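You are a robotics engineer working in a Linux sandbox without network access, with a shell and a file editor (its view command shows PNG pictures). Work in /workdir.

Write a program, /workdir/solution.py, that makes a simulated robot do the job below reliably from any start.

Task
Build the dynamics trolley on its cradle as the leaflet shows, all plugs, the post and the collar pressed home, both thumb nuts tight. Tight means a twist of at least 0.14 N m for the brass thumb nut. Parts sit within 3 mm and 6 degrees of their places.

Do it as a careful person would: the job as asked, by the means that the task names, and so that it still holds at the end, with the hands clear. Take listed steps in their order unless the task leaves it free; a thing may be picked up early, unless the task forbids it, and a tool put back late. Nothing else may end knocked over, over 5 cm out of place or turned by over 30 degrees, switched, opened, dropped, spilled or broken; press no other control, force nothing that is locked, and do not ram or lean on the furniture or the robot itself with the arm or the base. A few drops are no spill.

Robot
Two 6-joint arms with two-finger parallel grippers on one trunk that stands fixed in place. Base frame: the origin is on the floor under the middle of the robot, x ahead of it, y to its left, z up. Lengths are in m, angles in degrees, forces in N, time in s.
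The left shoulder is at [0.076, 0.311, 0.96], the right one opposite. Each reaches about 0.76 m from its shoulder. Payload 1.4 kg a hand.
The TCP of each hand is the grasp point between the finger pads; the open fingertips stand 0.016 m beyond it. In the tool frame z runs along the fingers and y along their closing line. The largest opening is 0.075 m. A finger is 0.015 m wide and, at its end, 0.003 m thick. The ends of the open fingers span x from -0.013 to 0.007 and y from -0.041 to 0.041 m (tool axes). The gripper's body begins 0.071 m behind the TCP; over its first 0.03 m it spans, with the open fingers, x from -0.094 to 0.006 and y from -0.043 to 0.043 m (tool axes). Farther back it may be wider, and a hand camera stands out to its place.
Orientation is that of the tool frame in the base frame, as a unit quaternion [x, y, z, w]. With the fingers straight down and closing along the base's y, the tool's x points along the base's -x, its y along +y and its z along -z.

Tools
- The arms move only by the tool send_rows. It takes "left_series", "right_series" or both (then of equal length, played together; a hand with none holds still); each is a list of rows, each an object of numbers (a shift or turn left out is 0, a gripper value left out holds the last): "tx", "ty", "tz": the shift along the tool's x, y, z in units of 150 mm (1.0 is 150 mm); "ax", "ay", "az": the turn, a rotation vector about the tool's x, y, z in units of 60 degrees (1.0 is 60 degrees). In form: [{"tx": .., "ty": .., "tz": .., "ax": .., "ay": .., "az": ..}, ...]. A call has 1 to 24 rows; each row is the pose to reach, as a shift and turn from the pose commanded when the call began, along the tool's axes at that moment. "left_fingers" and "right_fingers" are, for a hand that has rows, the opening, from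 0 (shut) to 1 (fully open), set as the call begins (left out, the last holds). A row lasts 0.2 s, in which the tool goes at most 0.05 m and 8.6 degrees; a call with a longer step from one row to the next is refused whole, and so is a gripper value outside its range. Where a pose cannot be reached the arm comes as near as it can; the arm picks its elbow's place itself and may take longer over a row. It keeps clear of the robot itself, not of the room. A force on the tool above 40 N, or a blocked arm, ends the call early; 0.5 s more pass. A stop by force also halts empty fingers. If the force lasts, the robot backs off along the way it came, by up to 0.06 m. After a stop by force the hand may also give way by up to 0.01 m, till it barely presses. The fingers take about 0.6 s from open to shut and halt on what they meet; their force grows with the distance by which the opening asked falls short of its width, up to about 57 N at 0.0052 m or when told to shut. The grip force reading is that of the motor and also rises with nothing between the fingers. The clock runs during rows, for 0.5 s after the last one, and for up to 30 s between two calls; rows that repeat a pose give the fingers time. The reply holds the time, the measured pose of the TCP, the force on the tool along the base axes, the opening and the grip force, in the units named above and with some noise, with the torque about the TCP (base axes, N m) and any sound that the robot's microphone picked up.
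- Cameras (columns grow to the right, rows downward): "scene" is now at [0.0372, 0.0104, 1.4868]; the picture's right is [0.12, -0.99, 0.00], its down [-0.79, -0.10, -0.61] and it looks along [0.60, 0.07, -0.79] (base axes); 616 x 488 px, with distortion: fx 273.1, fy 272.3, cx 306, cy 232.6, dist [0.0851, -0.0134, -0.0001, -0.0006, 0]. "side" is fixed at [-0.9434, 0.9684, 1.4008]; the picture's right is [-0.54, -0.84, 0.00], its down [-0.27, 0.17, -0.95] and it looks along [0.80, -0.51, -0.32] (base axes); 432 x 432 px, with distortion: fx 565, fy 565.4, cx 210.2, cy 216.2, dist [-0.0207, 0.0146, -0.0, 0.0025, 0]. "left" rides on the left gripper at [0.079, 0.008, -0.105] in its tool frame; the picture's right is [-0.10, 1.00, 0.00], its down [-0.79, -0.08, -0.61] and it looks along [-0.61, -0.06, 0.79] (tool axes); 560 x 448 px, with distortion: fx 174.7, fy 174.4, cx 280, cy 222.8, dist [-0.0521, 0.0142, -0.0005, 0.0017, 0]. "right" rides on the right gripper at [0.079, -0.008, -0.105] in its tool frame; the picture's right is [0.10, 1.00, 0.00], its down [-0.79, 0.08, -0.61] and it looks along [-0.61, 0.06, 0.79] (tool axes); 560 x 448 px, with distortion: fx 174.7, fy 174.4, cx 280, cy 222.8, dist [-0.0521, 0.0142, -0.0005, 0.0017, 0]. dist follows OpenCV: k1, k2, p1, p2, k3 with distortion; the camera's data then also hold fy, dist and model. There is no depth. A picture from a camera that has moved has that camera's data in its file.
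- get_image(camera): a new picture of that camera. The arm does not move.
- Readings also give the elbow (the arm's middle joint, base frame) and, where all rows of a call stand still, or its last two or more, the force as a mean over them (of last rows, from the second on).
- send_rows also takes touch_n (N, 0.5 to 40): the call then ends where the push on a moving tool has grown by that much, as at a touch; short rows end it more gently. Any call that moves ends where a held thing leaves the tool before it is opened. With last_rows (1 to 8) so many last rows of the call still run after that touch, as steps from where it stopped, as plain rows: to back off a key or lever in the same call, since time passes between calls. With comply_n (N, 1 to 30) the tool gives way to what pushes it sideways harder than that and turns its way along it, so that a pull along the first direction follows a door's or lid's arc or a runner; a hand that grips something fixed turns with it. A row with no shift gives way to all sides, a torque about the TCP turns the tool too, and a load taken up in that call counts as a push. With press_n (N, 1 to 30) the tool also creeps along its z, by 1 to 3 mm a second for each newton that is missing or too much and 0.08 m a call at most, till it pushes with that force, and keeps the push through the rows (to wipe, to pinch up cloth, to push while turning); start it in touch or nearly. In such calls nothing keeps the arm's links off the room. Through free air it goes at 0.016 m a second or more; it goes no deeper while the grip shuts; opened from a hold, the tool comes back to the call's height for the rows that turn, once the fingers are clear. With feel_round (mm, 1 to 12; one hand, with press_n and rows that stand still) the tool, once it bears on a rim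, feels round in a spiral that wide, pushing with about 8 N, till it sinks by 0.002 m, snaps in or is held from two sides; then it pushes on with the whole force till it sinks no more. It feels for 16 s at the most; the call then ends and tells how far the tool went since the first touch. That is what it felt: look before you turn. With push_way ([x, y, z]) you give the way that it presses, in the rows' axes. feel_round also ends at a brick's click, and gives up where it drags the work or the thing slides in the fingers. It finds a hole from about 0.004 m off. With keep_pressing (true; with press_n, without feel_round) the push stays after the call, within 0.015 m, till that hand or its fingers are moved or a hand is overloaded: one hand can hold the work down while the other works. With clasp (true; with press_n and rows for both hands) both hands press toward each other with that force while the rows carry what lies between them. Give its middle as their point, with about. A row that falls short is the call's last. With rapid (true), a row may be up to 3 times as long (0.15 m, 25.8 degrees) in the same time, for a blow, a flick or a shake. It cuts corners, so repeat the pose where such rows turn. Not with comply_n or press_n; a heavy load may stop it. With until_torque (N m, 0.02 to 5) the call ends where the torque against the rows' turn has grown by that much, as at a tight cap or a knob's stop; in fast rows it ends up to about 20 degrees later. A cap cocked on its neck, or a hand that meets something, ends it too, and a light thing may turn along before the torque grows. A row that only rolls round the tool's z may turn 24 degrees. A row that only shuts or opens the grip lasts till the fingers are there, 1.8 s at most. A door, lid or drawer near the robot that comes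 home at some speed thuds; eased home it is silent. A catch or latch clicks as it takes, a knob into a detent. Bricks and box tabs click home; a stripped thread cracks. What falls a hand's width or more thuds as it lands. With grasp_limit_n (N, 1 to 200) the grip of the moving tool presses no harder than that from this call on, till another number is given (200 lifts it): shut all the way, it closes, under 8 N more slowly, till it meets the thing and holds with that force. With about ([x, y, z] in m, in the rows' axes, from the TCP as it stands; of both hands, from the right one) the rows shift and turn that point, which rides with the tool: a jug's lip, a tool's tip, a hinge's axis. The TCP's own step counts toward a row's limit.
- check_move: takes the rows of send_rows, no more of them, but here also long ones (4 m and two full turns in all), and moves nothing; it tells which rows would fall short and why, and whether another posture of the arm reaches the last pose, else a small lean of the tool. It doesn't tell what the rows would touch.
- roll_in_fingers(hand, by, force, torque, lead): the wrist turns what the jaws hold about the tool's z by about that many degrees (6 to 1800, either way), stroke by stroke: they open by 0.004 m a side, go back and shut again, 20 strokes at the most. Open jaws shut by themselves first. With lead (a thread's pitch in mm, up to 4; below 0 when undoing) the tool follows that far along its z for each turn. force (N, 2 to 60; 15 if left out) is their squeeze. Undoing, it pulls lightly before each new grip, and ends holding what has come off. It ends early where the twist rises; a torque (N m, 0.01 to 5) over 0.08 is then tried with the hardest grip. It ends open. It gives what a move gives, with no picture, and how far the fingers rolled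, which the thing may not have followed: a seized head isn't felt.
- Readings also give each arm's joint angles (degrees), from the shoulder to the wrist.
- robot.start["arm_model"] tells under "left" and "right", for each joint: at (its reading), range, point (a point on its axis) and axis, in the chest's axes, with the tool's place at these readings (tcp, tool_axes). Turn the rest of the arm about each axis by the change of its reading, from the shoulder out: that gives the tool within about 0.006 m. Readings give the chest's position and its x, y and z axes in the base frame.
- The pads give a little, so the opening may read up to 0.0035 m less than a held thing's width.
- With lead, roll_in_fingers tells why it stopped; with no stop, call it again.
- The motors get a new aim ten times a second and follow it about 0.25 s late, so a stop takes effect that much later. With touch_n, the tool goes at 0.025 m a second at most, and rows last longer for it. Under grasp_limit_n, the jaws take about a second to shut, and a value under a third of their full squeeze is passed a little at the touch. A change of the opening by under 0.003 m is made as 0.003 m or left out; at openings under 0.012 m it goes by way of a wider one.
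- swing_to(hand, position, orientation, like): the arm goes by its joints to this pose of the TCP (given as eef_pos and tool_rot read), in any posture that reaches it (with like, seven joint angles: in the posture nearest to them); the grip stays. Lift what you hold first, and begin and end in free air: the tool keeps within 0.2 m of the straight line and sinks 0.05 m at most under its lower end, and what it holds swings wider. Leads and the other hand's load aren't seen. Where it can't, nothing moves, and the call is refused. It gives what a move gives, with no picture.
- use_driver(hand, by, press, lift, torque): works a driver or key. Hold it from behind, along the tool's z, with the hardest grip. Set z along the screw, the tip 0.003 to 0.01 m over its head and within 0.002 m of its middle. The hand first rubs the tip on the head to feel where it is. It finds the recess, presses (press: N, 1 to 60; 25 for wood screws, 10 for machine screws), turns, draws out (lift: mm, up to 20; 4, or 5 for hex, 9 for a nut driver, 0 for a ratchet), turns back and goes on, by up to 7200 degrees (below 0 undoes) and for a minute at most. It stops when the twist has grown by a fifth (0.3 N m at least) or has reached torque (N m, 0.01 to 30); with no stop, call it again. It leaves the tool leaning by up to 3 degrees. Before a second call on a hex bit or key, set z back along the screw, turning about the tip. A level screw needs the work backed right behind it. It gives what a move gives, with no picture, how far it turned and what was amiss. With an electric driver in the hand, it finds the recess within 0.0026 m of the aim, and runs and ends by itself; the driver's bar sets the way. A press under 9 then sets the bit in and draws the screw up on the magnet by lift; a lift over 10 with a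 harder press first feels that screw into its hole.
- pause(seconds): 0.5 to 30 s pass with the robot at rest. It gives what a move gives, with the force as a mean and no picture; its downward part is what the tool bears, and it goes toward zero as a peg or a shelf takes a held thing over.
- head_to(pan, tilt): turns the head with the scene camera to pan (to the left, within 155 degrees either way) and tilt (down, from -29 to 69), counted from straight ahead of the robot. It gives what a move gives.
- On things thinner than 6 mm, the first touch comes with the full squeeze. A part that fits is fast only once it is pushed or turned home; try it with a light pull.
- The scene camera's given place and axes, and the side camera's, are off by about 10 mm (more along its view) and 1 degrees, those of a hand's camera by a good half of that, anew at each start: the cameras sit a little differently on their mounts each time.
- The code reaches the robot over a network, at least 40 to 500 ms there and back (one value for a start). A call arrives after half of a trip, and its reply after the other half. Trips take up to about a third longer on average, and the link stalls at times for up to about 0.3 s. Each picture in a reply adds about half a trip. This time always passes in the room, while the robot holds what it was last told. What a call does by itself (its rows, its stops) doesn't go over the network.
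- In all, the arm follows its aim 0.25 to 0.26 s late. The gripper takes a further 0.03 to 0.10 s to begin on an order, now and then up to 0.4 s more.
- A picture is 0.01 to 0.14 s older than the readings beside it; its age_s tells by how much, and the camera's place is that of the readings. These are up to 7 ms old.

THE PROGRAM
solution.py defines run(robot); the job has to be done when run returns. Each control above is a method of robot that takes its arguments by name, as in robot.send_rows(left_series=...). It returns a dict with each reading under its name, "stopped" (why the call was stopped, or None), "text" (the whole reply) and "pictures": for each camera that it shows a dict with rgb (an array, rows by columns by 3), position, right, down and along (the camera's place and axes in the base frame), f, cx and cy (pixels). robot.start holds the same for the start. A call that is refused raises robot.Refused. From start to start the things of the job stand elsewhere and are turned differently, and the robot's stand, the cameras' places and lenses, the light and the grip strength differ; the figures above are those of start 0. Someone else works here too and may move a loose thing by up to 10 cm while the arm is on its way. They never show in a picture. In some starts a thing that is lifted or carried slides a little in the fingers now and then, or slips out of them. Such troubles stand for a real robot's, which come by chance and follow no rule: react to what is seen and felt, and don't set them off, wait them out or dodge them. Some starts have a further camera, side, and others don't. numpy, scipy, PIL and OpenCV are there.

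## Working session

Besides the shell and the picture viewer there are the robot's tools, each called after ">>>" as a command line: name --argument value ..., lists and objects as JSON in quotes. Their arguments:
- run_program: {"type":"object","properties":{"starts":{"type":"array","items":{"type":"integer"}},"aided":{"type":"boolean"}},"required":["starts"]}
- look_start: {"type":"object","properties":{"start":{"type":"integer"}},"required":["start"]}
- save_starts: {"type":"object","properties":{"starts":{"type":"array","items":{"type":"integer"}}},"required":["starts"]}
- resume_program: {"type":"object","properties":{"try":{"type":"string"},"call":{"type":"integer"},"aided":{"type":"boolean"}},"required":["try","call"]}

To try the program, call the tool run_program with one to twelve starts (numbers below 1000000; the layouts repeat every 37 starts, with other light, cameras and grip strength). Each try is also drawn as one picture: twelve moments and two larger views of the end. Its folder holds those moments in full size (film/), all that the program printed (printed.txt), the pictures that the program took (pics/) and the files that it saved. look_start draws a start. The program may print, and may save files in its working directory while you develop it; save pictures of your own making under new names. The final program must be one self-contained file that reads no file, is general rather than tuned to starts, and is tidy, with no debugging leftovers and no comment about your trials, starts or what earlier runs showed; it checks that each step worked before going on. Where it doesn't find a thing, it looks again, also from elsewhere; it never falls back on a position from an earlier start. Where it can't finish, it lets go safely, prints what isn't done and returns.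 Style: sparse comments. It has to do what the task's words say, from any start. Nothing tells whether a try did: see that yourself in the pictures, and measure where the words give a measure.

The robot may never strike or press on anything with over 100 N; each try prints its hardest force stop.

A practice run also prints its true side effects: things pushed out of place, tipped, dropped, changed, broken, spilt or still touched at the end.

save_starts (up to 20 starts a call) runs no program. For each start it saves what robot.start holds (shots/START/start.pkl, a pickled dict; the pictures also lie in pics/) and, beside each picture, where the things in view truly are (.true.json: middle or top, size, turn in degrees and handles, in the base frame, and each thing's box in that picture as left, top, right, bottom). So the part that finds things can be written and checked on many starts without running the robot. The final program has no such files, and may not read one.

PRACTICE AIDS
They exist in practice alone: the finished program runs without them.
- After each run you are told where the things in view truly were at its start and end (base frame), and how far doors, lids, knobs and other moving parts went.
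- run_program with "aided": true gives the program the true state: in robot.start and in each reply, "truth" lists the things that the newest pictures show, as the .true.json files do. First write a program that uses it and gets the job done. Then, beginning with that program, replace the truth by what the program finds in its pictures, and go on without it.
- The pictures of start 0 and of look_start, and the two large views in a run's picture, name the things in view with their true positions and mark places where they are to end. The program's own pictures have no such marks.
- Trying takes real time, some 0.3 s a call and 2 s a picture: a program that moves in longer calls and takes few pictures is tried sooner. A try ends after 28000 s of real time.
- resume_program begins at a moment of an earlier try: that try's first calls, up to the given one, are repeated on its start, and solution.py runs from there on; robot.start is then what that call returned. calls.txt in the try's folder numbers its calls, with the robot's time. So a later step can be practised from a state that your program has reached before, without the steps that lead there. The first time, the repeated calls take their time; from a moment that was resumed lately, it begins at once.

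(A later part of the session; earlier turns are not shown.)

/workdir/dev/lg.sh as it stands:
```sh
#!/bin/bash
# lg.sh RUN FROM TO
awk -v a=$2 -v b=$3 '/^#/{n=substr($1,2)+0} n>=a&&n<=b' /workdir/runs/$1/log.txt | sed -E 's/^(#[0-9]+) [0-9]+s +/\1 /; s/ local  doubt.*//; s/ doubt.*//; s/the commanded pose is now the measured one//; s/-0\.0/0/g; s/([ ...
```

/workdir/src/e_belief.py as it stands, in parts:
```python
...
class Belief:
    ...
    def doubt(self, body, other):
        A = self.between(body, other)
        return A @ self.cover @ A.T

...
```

```bash
cd /workdir && dev/lg.sh 024_start23 16 420 | grep -v -E "look|hold|settle|stops so far: . \[" | cut -c1-200 | head -190
```

```text
#17 surveyed
#17 PLAN wheel set 1.2 [('l', 7, 1)] 3s
#25 closed 7.2/7.4 [-0.8 0.7 0.7][0 -0.2 0.2]
#33 lean 0 [21 45 76 60 91 -70]
#43 READY 0 feel [0.7 -1.9] [3.3 -2.7 13.3] T[2.5 -2.2 13.4] tilt3
#44 dropped [0 -1.7 6.1] [-0.2 0.1 0.9] T[-0.5 -1.2 6.4] tilt3
#45 TEXT the left tool went since the first touch: [0015, 0007, 0006] [-6.1 1.4 6.9]
#45 felt 18s [-0.16 09 -0.98] [0 0.7 -0.9] [-6.1 1.4 6.9] T[-1.5 -1.2 0.4] tilt4
#46 swung [01 -0.12 -0.12 0.24 01 01]
#47 relaxed [-0.1 0.6 0.7] T[-1.5 -1.2 1.4] tilt4
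#49 RESULT wheel set 0 feel [-0.3 -0.6 1.5] T[-1.3 -1.3 0.4] tilt4 0
#58 READY 1 own [3.1 -2.7] [5.8 -3.9 12.6] T[6.5 -2.2 13.5] tilt4
#59 dropped [2.1 -2.5 4.5] [-4.3 1.9 1.0] T[2.5 -1.2 5.5] tilt4
#60 stroke j3 u-2.6 v1.1 h4.4 drag3.1 lag-0.3 [-0.41 05 02 0.19 04 00] [-5.4 0.3 2.9] T[2.5 -0.2 5.5] tilt4
#61 stroke j3 u1.2 v0.3 h4.4 drag4.0 lag0.3 [0.59 0.12 04 0.11 0.89 02] [-2.8 2.5 3.7] T[2.5 -1.2 5.5] tilt5
#62 stroke j3 u-2.5 v1.6 h4.5 drag4.2 lag0.4 [05 0.10 00 0.32 0.67 00] [-2.5 -0.3 3.6] T[2.5 -1.2 5.5] tilt5
#63 stroke j3 u2.0 v2.4 h4.5 drag4.7 lag0.5 [0.78 0.35 -0.30 0.80 1.00 -0.10] [-2.8 1.7 2.4] T[0.5 -1.2 5.5] tilt5
#64 stroke j3 u-2.2 v3.2 h4.3 drag5.1 lag0.5 [-0.15 0.41 -0.42 1.01 0.29 -0.10] [-5.1 -0.4 3.1] T[0.5 -1.2 5.5] tilt4
#65 stroke j3 u2.9 v4.8 h3.1 drag5.0 lag-0.1 [0.74 0.76 -0.58 1.42 0.58 -0.12] [-2.5 1.9 1.3] T[-1.5 -2.2 4.5] tilt5
#66 pushed [-2.3 -3.6 -1.3] T[-1.5 -2.2 -0.5] tilt5
#67 relaxed [-1.8 -2.7 -0.7] T[-1.5 -2.2 -0.5] tilt5
#69 RESULT wheel set 1 own [-0.5 -0.4 0.6] T[-1.4 -2.1 -0.5] tilt5 0
#75 READY 2 feel [-2.0 -0.2] [0.4 -1.0 14.2] T[-0.6 -3.0 14.5] tilt4
#76 dropped [-4.1 0.2 4.9] [-0.7 -0.5 0.9] T[-4.6 -1.0 6.5] tilt4
#77 TEXT the left tool went since the first touch: [0002, 0005, 0001] [4.1 -1.1 9.1]
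#77 felt 18s [00 00 -1.00] [-4.7 -2.9 3.3] [4.1 -1.1 9.1] T[-3.6 -1.0 5.5] tilt7
#78 swung [-0.12 -0.12 07 0.12 0.32 08]
#79 relaxed [-3.6 -0.6 4.8] T[-3.6 -1.0 5.5] tilt7
#81 RESULT wheel set 2 feel [-4.0 -0.6 5.6] T[-3.6 -1.0 5.7] tilt7 0
#89 READY 3 own [1.9 1.0] [4.4 -0.1 14.2] T[4.3 0 14.7] tilt3
#90 dropped [-0.2 0.6 3.4] [-3.7 1.6 1.0] T[0.3 0 4.7] tilt4
#91 pushed [0.5 -1.7 -1.2] T[0.3 -1.0 -0.3] tilt3
#92 relaxed [0.5 -1.5 -0.7] T[0.3 -1.0 -0.3] tilt3
#94 RESULT wheel set 3 own [0.6 -0.6 0] T[0.2 -1.0 -0.2] tilt3 0
#100 READY 4 feel [1.9 0.7] [5.6 -0.3 15.9] T[6.1 -0.1 16.8] tilt4
#101 dropped [1.2 -0.5 4.9] [-4.5 1.4 1.2] T[2.1 -0.1 6.8] tilt4
#102 TEXT the left tool went since the first touch: [0019, 001, 0008] [7.3 -2.0 8.2]
#102 felt 18s [-0.15 -0.10 -0.98] [-1.3 -2.1 3.8] [7.3 -2.0 8.2] T[0.1 -0.1 5.8] tilt6
#103 swung [-0.15 08 06 05 0.28 -0.12]
#104 relaxed [0.3 0 4.9] T[0.1 -0.1 6.8] tilt6
#106 RESULT wheel set 4 feel [1.5 0.5 6.1] T[0.2 -0.1 6.9] tilt6 0
#111 READY 5 own [2.3 -0.9] [4.8 -1.6 14.2] T[3.2 -2.1 14.9] tilt5
#112 dropped [0.6 -0.4 4.8] [-5.8 2.3 1.0] T[0.2 -1.1 5.9] tilt5
#113 stroke j3 u-0.8 v0.5 h4.2 drag4.2 lag0.1 [-0.26 04 05 02 -0.29 00] [-1.2 -2.7 4.8] T[0.2 -1.1 5.9] tilt5
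#114 stroke j3 u2.7 v0.5 h4.6 drag4.2 lag0.5 [0.31 03 00 0.12 -0.18 07] [-0.7 1.0 1.4] T[0.2 -1.1 5.9] tilt5
#115 stroke j3 u-1.0 v1.4 h4.3 drag5.3 lag0.8 [-0.54 04 00 0.20 -0.79 0.20] [-3.1 -1.4 4.0] T[0.2 -0.1 5.9] tilt4
#116 stroke j3 u3.7 v2.2 h2.6 drag4.8 lag1.0 [0.38 0.40 07 0.35 -0.31 0.20] [-1.3 1.7 2.0] T[-1.8 -2.1 3.9] tilt5
#117 pushed [-1.6 -3.1 0.7] T[-1.8 -1.1 1.9] tilt5
#118 relaxed [-1.3 -2.3 1.5] T[-1.8 -1.1 1.9] tilt5
#120 RESULT wheel set 5 own [-0.8 -0.9 2.4] T[-1.7 -0.9 1.9] tilt5 0
#121 press 3 [-0.9 -1.2 -0.8] [-0.6 0.4 4.0] T[-1.7 -1.9 -0.1] tilt5
#129 offset [-0.8 -0.7 0] 0.8  
#129 DONE 1 wheel set
#129 PLAN ballast 1.3 [('l', 60, 0)] 1s
#135 closed 59.5/60.0 [-0.3 -0.2 -1.2][-0.4 -0.2 0.2]
#142 lean 1 [26 51 66 63 91 25]
#149 READY 0 feel [0.7 -1.9] [2.0 -2.2 12.1] T[1.3 -2.6 11.1] tilt1
#150 dropped [0 -1.0 7.1] [-2.0 0 0.4] T[-0.7 -2.6 7.1] tilt1
#151 TEXT the left tool went since the first touch: [0003, 0004, 0003] [-5.3 4.8 6.8]
#151 felt 18s [-0.17 0.18 -0.97] [-0.7 -3.7 5.9] [-5.3 4.8 6.8] T[-0.7 -1.6 7.1] tilt2
#152 swung [-0.12 -0.16 06 0.37 -0.10 07]
#153 relaxed [-1.0 -2.2 8.1] T[-0.7 -1.6 7.1] tilt1
#155 RESULT ballast 0 feel [-0.5 -1.5 6.7] T[-0.8 -2.4 7.1] tilt1 0
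#163 READY 1 own [3.0 -2.9] [6.2 -4.7 16.0] T[6.2 -3.4 17.1] tilt1
#164 dropped [2.6 -3.0 7.0] [-2.9 1.1 -1.1] T[3.2 -2.4 8.1] tilt1
#165 stroke j3 u-3.6 v0.7 h6.0 drag2.5 lag0 [-0.47 0.14 03 04 07 -0.10] [-2.4 -0.2 -0.9] T[3.2 -0.4 7.1] tilt1
#166 stroke j3 u0.1 v0.8 h6.0 drag4.2 lag0.3 [04 0.17 03 08 0.15 02] [-1.1 2.0 0.8] T[3.2 -1.4 7.1] tilt1
#167 stroke j3 u-5.3 v1.7 h6.0 drag2.7 lag0.4 [-0.74 0.39 -0.35 0.59 03 02] [-3.4 1.4 0] T[3.2 0.6 7.1] tilt1
#168 stroke j3 u3.8 v3.4 h6.4 drag2.0 lag-0.2 [0.41 0.79 -1.05 1.46 -0.10 07] [-5.4 3.1 -0.7] T[0.2 -3.4 8.1] tilt2
#169 stroke j3 u-2.3 v2.7 h6.3 drag2.4 lag0.1 [-0.38 1.01 -1.40 1.68 05 01] [-3.3 1.1 -0.7] T[1.2 -1.4 8.1] tilt2
#170 stroke j3 u1.1 v3.4 h6.4 drag3.4 lag0.3 [01 1.07 -1.50 1.87 -0.20 07] [-6.0 4.5 -0.7] T[1.2 -1.4 8.1] tilt2
#171 stroke j3 u-3.8 v3.9 h6.5 drag2.8 lag0.6 [-0.81 1.11 -1.51 2.05 -0.53 07] [-6.8 1.5 -0.6] T[1.2 0.6 8.1] tilt2
#172 stroke j3 u1.8 v4.7 h6.8 drag3.5 lag0.8 [-0.11 1.20 -1.68 2.31 -0.59 07] [-4.4 2.9 -0.5] T[-0.8 -1.4 8.1] tilt3
#173 pushed [-0.5 -1.0 6.2] T[-0.8 -1.4 8.1] tilt3
#174 relaxed [-0.7 0 7.5] T[0.2 -1.4 8.1] tilt3
#176 RESULT ballast 1 own [-0.3 -0.3 7.2] T[0.2 -1.4 8.0] tilt3 0
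#183 READY 2 feel [-2.0 -0.2] [-0.3 -1.6 13.3] T[0.2 -0.4 14.0] tilt1
#184 dropped [-3.6 0.4 7.2] [-0.3 0.5 -1.8] T[-2.8 0.6 8.0] tilt2
#185 TEXT the left tool went since the first touch: [0017, 0032, 0001] [-6.5 4.7 4.1]
#185 felt 18s [00 00 -1.00] [-1.8 2.8 5.7] [-6.5 4.7 4.1] T[-1.8 4.6 7.0] tilt4
#186 swung [-0.10 -0.15 00 0.43 0.11 04]
#187 relaxed [-2.7 5.1 7.4] T[-1.8 4.6 7.0] tilt4
#189 RESULT ballast 2 feel [-1.4 5.2 7.0] T[-1.8 4.7 8.0] tilt4 0
#196 READY 3 own [1.8 0.9] [4.2 -0.8 14.0] T[4.2 0.7 15.0] tilt2
#197 dropped [0.5 0.7 5.7] [-2.6 2.1 0.8] T[1.2 1.7 8.0] tilt3
#198 stroke j3 u-2.3 v-0.2 h5.9 drag3.3 lag0.5 [-0.50 01 03 03 -0.19 01] [-2.4 -1.6 1.4] T[1.2 1.7 8.0] tilt3
#199 stroke j3 u2.8 v0.2 h6.1 drag3.3 lag1.1 [0.25 04 01 03 04 04] [-0.6 1.9 -0.2] T[0.2 -0.3 8.0] tilt3
#200 stroke j3 u-5.1 v3.8 h6.0 drag1.9 lag0 [-0.83 09 00 0.82 00 01] [-3.3 0.8 -0.6] T[-0.8 5.7 8.0] tilt3
#201 stroke j3 u-0.8 v3.9 h6.0 drag4.1 lag-0.9 [05 09 03 0.81 0.46 05] [-3.6 2.5 -0.3] T[-1.8 4.7 7.0] tilt3
#202 stroke j3 u-4.1 v4.0 h5.7 drag3.3 lag-1.4 [-0.44 0.19 -0.14 0.92 0.56 07] [-7.0 1.7 0.1] T[-1.8 4.7 7.0] tilt3
#203 stroke j3 u0.1 v4.1 h5.7 drag4.9 lag-1.6 [0.29 0.34 -0.42 1.12 0.94 08] [-5.4 3.5 -0.6] T[-1.8 3.7 7.0] tilt3
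#204 stroke j3 u-5.9 v4.1 h5.6 drag3.1 lag-1.4 [-0.53 0.41 -0.49 1.23 0.93 01] [-7.0 2.4 0.3] T[-0.8 6.7 7.0] tilt3
#205 stroke j3 u2.6 v4.7 h5.5 drag3.2 lag-1.3 [0.69 0.47 -0.56 1.29 1.11 02] [-3.8 2.5 1.2] T[-3.8 1.7 7.0] tilt4
#206 pushed [-2.6 1.9 5.3] T[-3.8 1.7 7.0] tilt4
#207 relaxed [-3.2 2.7 6.4] T[-3.8 1.7 7.0] tilt4
#209 RESULT ballast 3 own [-2.3 2.8 6.3] T[-3.8 1.7 7.0] tilt4 0
#215 READY 4 feel [1.9 0.7] [5.2 -0.6 15.7] T[4.2 -2.3 17.0] tilt2
#216 dropped [1.3 0.9 6.4] [-1.5 1.0 -0.2] T[1.2 -0.3 8.0] tilt3
#217 TEXT the left tool went since the first touch: [0005, 0, 0004] [7.4 1.6 8.7]
#217 felt 18s [04 0.14 -0.99] [1.3 -3.0 5.9] [7.4 1.6 8.7] T[1.2 -0.3 8.0] tilt5
#218 swung [-0.15 -0.17 05 0.35 0.11 05]
#219 relaxed [1.1 -0.5 7.9] T[1.2 -0.3 8.0] tilt5
#221 RESULT ballast 4 feel [2.3 0.8 7.2] T[1.2 -0.2 8.0] tilt5 0
#226 READY 5 own [2.3 -1.0] [4.8 -1.5 14.2] T[4.2 -1.2 16.0] tilt3
#227 dropped [1.6 0.3 5.5] [-2.5 1.2 0.3] T[1.2 -0.2 8.0] tilt4
#228 stroke j3 u-3.2 v0.3 h5.7 drag2.8 lag0.2 [-0.33 02 02 08 02 03] [-5.0 1.4 0.7] T[1.2 -0.2 8.0] tilt4
#229 stroke j3 u0.9 v0.4 h5.7 drag3.9 lag0.7 [0.30 01 03 0.10 0.17 02] [-2.7 2.9 0.8] T[1.2 -1.2 8.0] tilt4
#230 stroke j3 u-4.6 v1.5 h5.6 drag2.9 lag0.9 [-0.49 0.11 -0.10 0.40 07 01] [-6.9 1.9 -0.4] T[1.2 1.8 8.0] tilt4
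#231 stroke j3 u2.4 v4.1 h4.2 drag3.1 lag0.0 [0.50 0.43 -0.25 0.82 0.25 02] [-2.8 2.5 -0.7] T[-2.8 -1.2 6.0] tilt5
#232 stroke j3 u-2.2 v4.1 h3.7 drag3.5 lag-0.6 [-0.26 0.52 -0.22 0.81 02 0.10] [-5.2 1.7 -0.3] T[-1.8 0.8 6.0] tilt5
#233 stroke j3 u1.2 v4.2 h3.8 drag4.4 lag-0.8 [0.16 0.52 -0.24 0.83 -0.12 07] [-3.4 2.9 0.5] T[-2.8 0.8 6.0] tilt5
#234 stroke j3 u-2.2 v3.8 h3.7 drag4.8 lag-0.5 [-0.44 0.58 -0.28 0.81 -0.41 0.10] [-5.0 0.4 1.4] T[-1.8 0.8 6.0] tilt5
#235 stroke j3 u1.4 v4.3 h3.7 drag5.6 lag-0.1 [0.11 0.61 -0.34 0.90 -0.26 03] [-2.1 2.5 1.2] T[-2.8 0.8 6.0] tilt5
#236 pushed [-2.1 1.2 3.5] T[-2.8 0.8 6.0] tilt5
#237 relaxed [-1.9 1.4 4.5] T[-2.8 0.8 6.0] tilt5
#239 RESULT ballast 5 own [-0.7 0.7 4.7] T[-2.8 0.8 6.0] tilt5 0
#240 press 3 [-0.3 1.2 3.4] [0.8 1.0 2.4] T[-2.8 0.8 6.0] tilt5
#247 offset [-0.2 0.5 3.8] 5.9  
The ballast, attempt 1: the ballast is not home.
Traceback (most recent call last):
  File "solution.py", line 70, in run
    try: c.mount(*STEPS[k]); c.say('DONE',k,STEPS[k][0])
         ~~~~~~~^^^^^^^^^^^
  File "/workdir/src/l_run.py", line 65, in mount
    raise Trouble(f'the {name} could not be fitted')
lib.Trouble: the ballast could not be fitted
#253 PLAN buffer 1.0 [('r', 31, 0)] 2s
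#264 closed 31.2/31.4 [0.9 0.4 1.4][0 -0.1 -0.2]
#272 lean 0 [42 59 50 70 90 -50]
#281 READY 0 feel [0.7 -1.9] [1.7 -1.4 15.1] T[2.1 -0.3 15.9] tilt1
#282 dropped [-0.2 -2.7 7.1] [-1.6 -1.1 2.6] T[0.1 -1.3 8.9] tilt1
#283 TEXT the right tool went since the first touch: [0002, 0009, 0029] [-2.4 0.6 9.6]
#283 felt 18s [-0.28 06 -0.96] [-0.2 -1.7 1.0] [-2.4 0.6 9.6] T[0.1 -0.3 3.9] tilt3
#284 swung [06 08 -0.25 0.44 0.23 06]
#285 relaxed [-0.3 -1.3 3.4] T[0.1 -0.3 3.9] tilt3
#287 RESULT buffer 0 feel [-0.1 -0.2 3.4] T[0.1 -0.3 3.9] tilt3 0
#296 READY 1 own [2.6 -0.2] [2.5 -1.5 12.4] T[2.1 -0.2 13.9] tilt1
#297 dropped [1.0 -2.3 4.8] [-7.2 -4.5 0.9] T[2.1 -1.2 7.9] tilt0
#298 pushed [0.1 -1.0 4.2] T[1.1 -1.2 7.9] tilt0
#299 relaxed [0.4 -2.0 5.6] T[1.1 -1.2 7.9] tilt0
#301 RESULT buffer 1 own [0.5 0.9 3.7] T[1.0 -1.2 7.8] tilt0 0
#309 READY 2 feel [-2.0 -0.2] [-0.4 0.5 14.7] T[0.8 -0.3 18.7] tilt1
#310 dropped [-2.4 -0.9 1.3] [-2.0 -2.5 1.5] T[-0.2 -0.3 5.7] tilt1
#311 TEXT the right tool went since the first touch: [001, 0003, 0013] [3.3 6.0 7.5]
#311 felt 18s [00 00 -1.00] [1.2 -2.7 -0.3] [3.3 6.0 7.5] T[0.8 -0.3 4.7] tilt2
#312 swung [07 09 08 0.21 01 02]
#313 relaxed [0.2 -1.5 1.0] T[0.8 -0.3 4.7] tilt2
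#315 RESULT buffer 2 feel [0.2 0.1 3.7] T[0.8 -0.4 4.7] tilt2 0
#324 READY 3 own [1.4 3.6] [-0.2 1.2 12.9] T[0.7 -0.3 12.7] tilt1
#325 dropped [-2.0 0.2 2.3] [-6.1 -5.9 0.5] T[0.7 -0.3 4.7] tilt1
#326 pushed [-1.4 -0.2 1.8] T[0.7 -0.3 4.7] tilt1
#327 relaxed [-0.9 -1.3 3.0] T[0.7 -0.3 4.7] tilt1
#329 RESULT buffer 3 own [-0.1 -0.1 4.5] T[0.7 -0.3 4.7] tilt1 0
#338 READY 4 feel [1.9 0.7] [2.0 -0.8 13.6] T[2.6 -0.4 14.6] tilt1
#339 dropped [-0.1 -1.9 4.7] [-4.2 -3.3 3.8] T[1.6 -0.4 7.6] tilt2
#340 TEXT the right tool went since the first touch: [0004, 0007, 001] [2.6 5.9 10.8]
#340 felt 17s [-0.26 03 -0.96] [2.2 -2.9 3.8] [2.6 5.9 10.8] T[1.6 -0.4 7.6] tilt3
#341 swung [07 -0.37 0.32 08 0.11 01]
#342 relaxed [1.4 -3.1 6.1] T[1.6 -0.4 7.6] tilt3
#344 RESULT buffer 4 feel [0.4 0.7 4.3] T[1.7 -0.4 7.6] tilt3 0
#353 READY 5 own [1.9 1.7] [7.9 5.2 25.5] T[8.6 4.6 25.5] tilt2
#354 dropped [3.4 3.0 10.7] [-5.3 -4.8 3.9] T[6.6 2.6 13.5] tilt1
#355 stroke j3 u-3.3 v0.2 h10.7 drag2.7 lag0.3 [-0.39 06 -0.12 07 07 00] [-4.3 -1.8 3.6] T[6.6 2.6 13.5] tilt1
#356 stroke j3 u0.8 v-0.6 h10.9 drag3.9 lag1.4 [0.34 0.23 -0.36 0.18 0.68 00] [2.5 0.6 4.8] T[6.6 2.6 13.5] tilt2
#357 stroke j3 u-3.1 v0.8 h10.9 drag3.7 lag2.0 [06 0.36 -0.55 0.55 0.84 02] [-3.1 -0.9 4.6] T[6.6 2.6 13.5] tilt2
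#358 stroke j3 u0.7 v0.2 h11.0 drag5.0 lag3.4 [0.68 0.49 -0.70 0.62 1.57 02] [0.9 -0.4 2.2] T[5.6 2.6 13.5] tilt3
#359 stroke j3 u-3.5 v1.5 h10.7 drag4.6 lag4.4 [0.28 0.47 -0.53 0.70 1.81 02] [-5.1 -1.7 3.7] T[5.6 2.6 13.5] tilt3
#360 stroke j3 u0.9 v0.8 h11.0 drag5.7 lag6.2 [1.11 0.57 -0.66 0.75 2.55 01] [0.9 -0.4 3.7] T[5.6 2.6 13.5] tilt4
#361 stroke j3 u-3.5 v1.8 h10.8 drag5.3 lag7.7 [0.63 0.84 -1.06 1.18 2.66 -0.10] [-5.9 -2.4 3.0] T[5.6 2.6 13.5] tilt4
#362 stroke j3 u1.9 v7.5 h6.5 drag5.8 lag6.2 [1.67 1.99 -1.83 2.76 3.47 01] [-3.9 -4.2 1.6] T[-0.4 -0.4 8.5] tilt6
#363 pushed [-2.7 0.1 6.0] T[-0.4 -0.4 8.5] tilt6
#364 relaxed [-1.5 -1.3 7.4] T[-0.4 -0.4 8.5] tilt6
#366 RESULT buffer 5 own [0 0.4 8.1] T[-0.5 -0.4 8.6] tilt6 0
#367 press 6 [-1.3 0 5.4] [-2.7 -1.5 10.5] T[-0.5 -0.4 8.6] tilt6
#368 press 9 [-1.6 0 4.6] [0.5 0.7 16.5] T[-0.5 -0.4 8.6] tilt6
#369 press 12 [-2.1 0.2 2.5] [0.6 0.1 18.4] T[-0.5 -0.4 7.6] tilt6
#370 press 15 [-2.8 -0.6 -0.3] [0.9 1.9 23.0] T[-0.5 -0.4 5.6] tilt6
#371 press 18 [-3.9 -0.8 -2.2] [2.8 2.1 25.9] T[-1.5 -0.4 5.6] tilt6
#372 press 21 [-4.5 -0.9 -4.2] [0.4 1.8 29.5] T[-1.5 -0.4 5.6] tilt6
#373 press 24 [-5.6 -1.9 -8.4] [2.5 1.9 32.0] T[-1.5 -0.4 4.6] tilt6
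#381 offset [-0.3 0.2 4.7] 3.4  
The buffer, attempt 1: the buffer is not home.
Traceback (most recent call last):
  File "solution.py", line 70, in run
    try: c.mount(*STEPS[k]); c.say('DONE',k,STEPS[k][0])
         ~~~~~~~^^^^^^^^^^^
  File "/workdir/src/l_run.py", line 65, in mount
    raise Trouble(f'the {name} could not be fitted')
lib.Trouble: the buffer could not be fitted
#385 PLAN keeper 1.5 [('l', 17, 10)] 3s
```

```bash
cd /workdir && cat > dev/lg.sh <<'EOF'
#!/bin/bash
# lg.sh RUN FROM TO
awk -v a=$2 -v b=$3 '/^#/{n=substr($1,2)+0} n>=a&&n<=b' /workdir/runs/$1/log.txt | grep -v -E 'TEXT stops so far: [0-9]+ \[|^  File|^    ' | sed -E 's/^(#[0-9]+) [0-9]+s +/\1 /; s/ local  doubt.*//; s/ doubt.*//; s/the commanded pose is now the measured one//; s/-?\b0\.0([] ])/0\1/g' | cut -c1-170
EOF
for s in 7 2 19 33; do echo "== $s"; dev/lg.sh 024_start$s 16 500 | grep -E "lean|dropped|RESULT|attempt|press|snap|TEXT.*stop|DONE" | sed -E 's/\] \[[^]]*\] T/] T/' | cut -c1-120; done
```

```text
== 7
#29 lean 0 [29 39 87 61 90 -63]
#39 dropped [-1.5 -0.6 4.2] T[-2.5 -3.8 3.4] tilt3
#44 RESULT wheel set 0 feel [-2.0 -0.1 1.8] T[-3.4 -2.6 3.1] tilt9 0
#50 dropped [-2.1 0.8 4.7] T[-2.4 -2.6 5.0] tilt5
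#56 RESULT wheel set 1 own [-1.2 1.2 5.0] T[-2.3 -1.7 4.1] tilt5 0
#62 dropped [-2.5 0.1 6.6] T[-3.2 -2.7 5.1] tilt5
#63 TEXT the left tool went since the first touch: [0.0, -0.0006, -0.007] | stopped in row 2 (left hand): it sank and be
#67 RESULT wheel set 2 feel [-0.6 -0.5 1.8] T[-1.3 -2.7 1.1] tilt7 0
#75 dropped [-2.2 3.4 6.0] T[-2.4 0.4 5.0] tilt5
#81 RESULT wheel set 3 own [-1.2 -0.1 0.5] T[-2.2 -2.7 -1.0] tilt4 0
#89 dropped [2.7 0.8 6.8] T[1.7 -2.6 5.0] tilt5
#94 RESULT wheel set 4 feel [1.0 -0.9 9.9] T[0.6 -2.6 9.0] tilt9 0
#102 dropped [-2.1 0.7 6.6] T[-2.4 -2.6 4.9] tilt5
#113 RESULT wheel set 5 own [0.2 -0.1 0.6] T[-0.4 -2.5 -1.1] tilt6 0
#114 press 3 [-0.9 0.2 0.3] T[-0.4 -2.5 -1.1] tilt6
#121 DONE 1 wheel set
#137 lean 12 [32 50 67 59 96 30]
#148 dropped [-1.3 -0.5 8.4] T[-2.1 -2.9 8.3] tilt4
#153 RESULT ballast 0 feel [-0.6 -1.1 6.6] T[-3.0 -2.9 7.3] tilt10 0
#163 dropped [-1.7 -0.1 8.4] T[-2.0 -1.8 8.3] tilt2
The ballast, attempt 1: the ballast does not show in the fingers.
== 2
#32 lean 0 [15 60 48 72 90 101]
#38 dropped [-0.9 -0.8 3.1] T[-2.5 -2.0 3.7] tilt2
#43 RESULT wheel set 0 feel [-0.6 0.1 0.3] T[-2.0 -0.8 0.9] tilt6 0
#50 dropped [-2.1 -1.7 5.2] T[-2.2 -0.8 6.8] tilt4
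#56 RESULT wheel set 1 own [-1.0 0.1 -0.4] T[-2.1 -0.8 -0.1] tilt4 0
#64 dropped [-3.0 -0.7 4.2] T[-3.2 0.1 5.9] tilt3
#65 TEXT the left tool went since the first touch: [-0.0021, 0.0, -0.0079] | stopped in row 2 (left hand): it sank and b
#69 RESULT wheel set 2 feel [-1.8 0 2.8] T[-3.8 -0.8 2.8] tilt8 0
#78 dropped [-4.5 2.3 4.3] T[-5.8 0.1 5.8] tilt3
#88 RESULT wheel set 3 own [-1.3 0.6 -0.4] T[-3.8 0.1 -0.2] tilt5 0
#98 dropped [0.4 -0.1 4.4] T[-0.8 1.0 6.8] tilt4
#103 RESULT wheel set 4 feel [2.1 -0.1 7.1] T[-1.0 -0.9 7.8] tilt7 0
#112 dropped [-1.6 0.4 4.6] T[-3.1 0.1 5.8] tilt3
#117 RESULT wheel set 5 own [-1.3 0.7 0.3] T[-4.1 0 0.8] tilt3 0
#118 press 3 [-2.4 1.7 -2.7] T[-4.1 0 -0.2] tilt3
#126 DONE 1 wheel set
The ballast, attempt 1: the right arm is held up.
== 19
#34 lean 0 [33 50 67 66 90 -53]
#42 dropped [0.8 0 6.1] T[0.1 -1.9 6.7] tilt3
#47 RESULT wheel set 0 feel [0.6 -0.1 7.1] T[0 -1.7 6.7] tilt5 0
#56 dropped [-1.4 1.2 5.3] T[-2.2 -1.6 6.7] tilt3
#62 RESULT wheel set 1 own [-1.2 -0.3 0.3] T[-2.1 -1.7 -0.3] tilt3 0
#69 dropped [-3.1 1.5 4.7] T[-4.3 -1.5 5.6] tilt2
#70 TEXT the left tool went since the first touch: [-0.0001, -0.0003, -0.0063] | stopped in row 2 (left hand): it sank a
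#74 RESULT wheel set 2 feel [-2.2 -0.1 3.8] T[-2.4 -0.6 3.6] tilt7 0
#80 dropped [-1.5 3.3 7.8] T[-2.4 1.4 8.6] tilt2
#86 RESULT wheel set 3 own [-1.5 0 0.5] T[-2.1 -0.7 -0.4] tilt2 0
#91 dropped [1.7 2.3 5.8] T[0.7 -0.6 6.6] tilt2
#96 RESULT wheel set 4 feel [0.2 -0.1 9.4] T[-0.5 -0.6 9.7] tilt7 0
#101 dropped [-2.7 0.6 7.7] T[-2.6 1.4 8.7] tilt1
#108 RESULT wheel set 5 own [-1.1 0.1 0.4] T[-2.6 -0.7 -0.2] tilt1 0
#109 press 3 [-1.9 0.1 -0.8] T[-2.6 -0.7 -0.2] tilt1
#117 DONE 1 wheel set
The ballast, attempt 1: the right arm is held up.
== 33
#35 lean 30 [24 66 37 64 64 -66]
#46 dropped [-2.4 -0.5 2.6] T[-2.9 1.0 3.0] tilt28
#51 RESULT wheel set 0 feel [-0.1 -0.6 0.9] T[-1.9 0 0.9] tilt32 0
#60 dropped [-1.9 -1.5 4.5] T[-2.5 1.2 4.9] tilt29
#65 RESULT wheel set 1 own [-0.5 -0.1 -0.1] T[-2.5 1.0 -0.2] tilt29 0
#74 dropped [-1.7 -0.3 3.3] T[-3.5 0 4.8] tilt29
#79 RESULT wheel set 2 feel [0.7 -0.5 -0.2] T[-1.2 0.1 -0.2] tilt29 0
#86 dropped [-3.6 2.8 4.6] T[-5.1 1.0 5.8] tilt29
#92 RESULT wheel set 3 own [-1.3 0.4 0] T[-3.0 1.0 -0.2] tilt30 0
#97 dropped [-1.8 2.0 -1.2] T[-2.9 0.9 -0.2] tilt29
#102 RESULT wheel set 4 feel [0.7 -0.6 0.1] T[-1.3 0 -0.2] tilt33 0
#112 dropped [-2.9 0.8 8.2] T[-3.7 3.1 9.7] tilt30
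#117 RESULT wheel set 5 own [-0.5 0.2 0] T[-2.7 1.0 -0.3] tilt30 0
#118 press 3 [-1.9 0.2 -2.0] T[-2.7 1.0 -0.3] tilt30
#126 DONE 1 wheel set
#140 lean 50 [42 62 56 20 121 28]
#151 dropped [-0.1 -1.3 8.4] T[-4.7 -0.7 7.9] tilt1
#156 RESULT ballast 0 feel [6.1 -3.9 7.2] T[1.3 -2.7 6.9] tilt11 0
#164 dropped [-1.3 -0.5 7.5] T[-5.7 -1.7 7.9] tilt2
#171 RESULT ballast 1 own [0.2 0.4 0.1] T[-3.7 0.3 0.8] tilt2 0
#176 dropped [-2.8 -0.5 8.1] T[-4.8 0.2 10.8] tilt2
#177 TEXT the left tool went since the first touch: [0.0014, -0.0005, -0.0063] | stopped in row 2 (left hand): it sank a
#181 RESULT ballast 2 feel [0.5 -0.4 -0.2] T[-2.8 -0.8 0.8] tilt2 0
#186 dropped [-4.4 3.1 4.5] T[-7.8 1.3 6.8] tilt3
#198 RESULT ballast 3 own [1.0 2.9 6.4] T[-2.8 2.3 6.8] tilt2 0
#206 dropped [2.6 0.1 10.4] T[-1.8 -2.7 12.8] tilt3
#207 TEXT the left tool went since the first touch: [-0.0009, 0.0008, -0.0062] | stopped in row 2 (left hand): it sank a
#211 RESULT ballast 4 feel [1.0 0.6 -0.6] T[-3.9 0.3 -0.3] tilt1 0
#218 dropped [-3.5 2.6 5.6] T[-7.9 1.3 7.7] tilt6
#230 RESULT ballast 5 own [-0.2 -1.2 6.6] T[-4.9 -1.7 7.7] tilt5 0
#231 press 3 [-1.9 -1.1 4.4] T[-4.9 -1.7 7.7] tilt5
The ballast, attempt 1: the ballast is not home.
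The buffer, attempt 1: the right fingers do not get to the buffer.
#273 lean 31 [30 62 46 44 106 24]
#280 dropped [-0.8 -1.5 7.0] T[-2.4 -2.0 9.3] tilt2
#281 TEXT the left tool went since the first touch: [-0.0048, 0.0065, -0.0015] | stopped in row 2 (left hand): it sank a
#285 RESULT keeper 0 feel [-1.6 2.0 8.9] T[-4.6 2.9 9.2] tilt12 0
#294 dropped [-1.7 -0.8 6.9] T[-2.8 0.9 8.2] tilt3
#306 RESULT keeper 1 own [-0.6 0.2 6.5] T[-1.9 0.8 7.2] tilt4 0
#313 dropped [-2.5 -0.6 7.6] T[-3.9 -2.2 9.2] tilt5
#318 RESULT keeper 2 feel [1.4 -3.5 9.4] T[0 -3.2 10.2] tilt11 0
#326 dropped [-4.5 4.5 7.5] T[-7.1 2.8 9.2] tilt5
#338 RESULT keeper 3 own [-1.0 0.2 6.9] T[-2.2 -0.2 7.2] tilt6 0
#344 dropped [2.0 0.3 8.5] T[-0.2 -1.2 9.2] tilt5
#345 TEXT the left tool went since the first touch: [-0.0075, 0.0064, -0.0015] | stopped in row 2 (left hand): it sank a
#349 RESULT keeper 4 feel [-2.7 2.0 9.7] T[-4.2 2.7 9.2] tilt15 0
#357 dropped [-2.2 0.9 8.8] T[-3.3 2.7 9.1] tilt2
#369 RESULT keeper 5 own [-1.2 0.3 6.2] T[-2.4 0.7 6.2] tilt3 0
#370 press 6 [-3.5 0.2 2.4] T[-2.4 0.7 5.2] tilt3
#371 press 9 [-4.9 0 -0.4] T[-2.4 0.7 4.2] tilt3
#372 press 12 [-6.0 0.3 -2.5] T[-2.4 0.7 3.2] tilt3
#373 press 15 [-8.1 1.3 -5.7] T[-2.4 0.7 3.2] tilt3
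#374 TEXT heard: snap [1.3 -0.7 23.7]
#374 press 18 [-9.1 0.9 -9.7] T[-1.4 0.7 0.2] tilt3
#381 DONE 4 keeper
```

```bash
cd /workdir && tail -3 runs/024_start0/calls.txt | cut -c1-300; cat runs/024_start0/log.txt | cut -c1-200; dev/lg.sh 024_start2 120 150 | tail -12;  dev/lg.sh 024_start19 120 150 | tail -8
```

```text
12 23.4 s send_rows
13 23.6 s get_image
14 28.1 s send_rows
#8 11s   look l board 0.60 keeper 0.01 local  doubt [0.7 0.9 0.8][0.5 0.5 0.5]
#10 15s   look l cradle 0.56 chassis 0.67 local  doubt [0.5 0.4 0.4][0.2 0.2 0.2]
#13 23s   look r board 0.74 post 9.00 local  doubt [0.7 0.7 0.7][0.4 0.4 0.6]
#126 DONE 1 wheel set
#126 PLAN ballast 2.6 [('l', 60, 30)] 1s
#128 look l board 0.79 ballast 0.51
#130 look l board 0.75 ballast 0.56
#132 settle 0.86 in 1
#133 closed 59.5/60.0 [-0.1 0.6 0.3][0 -0.3 -0.3]
#134 look l board 0.76 ballast 0.55
#136 TRUTH ballast block [-9 -1 -2] [0.629, 0.438, 0.8] -93.0 1
#136 hold l ballast 0.67 n86 moved [-0.3 -1.0 -0.7][-1.9 1.2 0.4] 59.5
The ballast, attempt 1: the right arm is held up.
Traceback (most recent call last):
lib.Trouble: the ballast could not be fitted
#121 look l board 0.80 ballast 0.55
#124 settle 0.48 in 2
#125 closed 59.7/60.0 [0.1 0.4 -0.4][0.1 0.3 0]
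#126 look l board 0.81 ballast 0.40
#128 hold l ballast 0.71 n86 moved [-0.1 -0.3 -0.1][-0.8 0 0] 59.7
The ballast, attempt 1: the right arm is held up.
Traceback (most recent call last):
lib.Trouble: the ballast could not be fitted
```

```bash
cd /workdir && wc -l src/* && ls runs | tail -20
```

```text
   207 src/a_geom.py
   170 src/b_models.py
   132 src/c_view.py
    64 src/d_chain.py
   176 src/e_belief.py
   119 src/f_hand.py
   252 src/g_cell.py
   247 src/h_find.py
   182 src/i_plan.py
   268 src/j_build.py
    92 src/k_turn.py
    92 src/l_run.py
  2001 total
017_start7
018_start7
019_start7
020_start7
021_start7
022_start11
022_start14
022_start2
023_start0
023_start19
023_start2
023_start23
023_start33
023_start7
024_start0
024_start19
024_start2
024_start23
024_start33
024_start7
```

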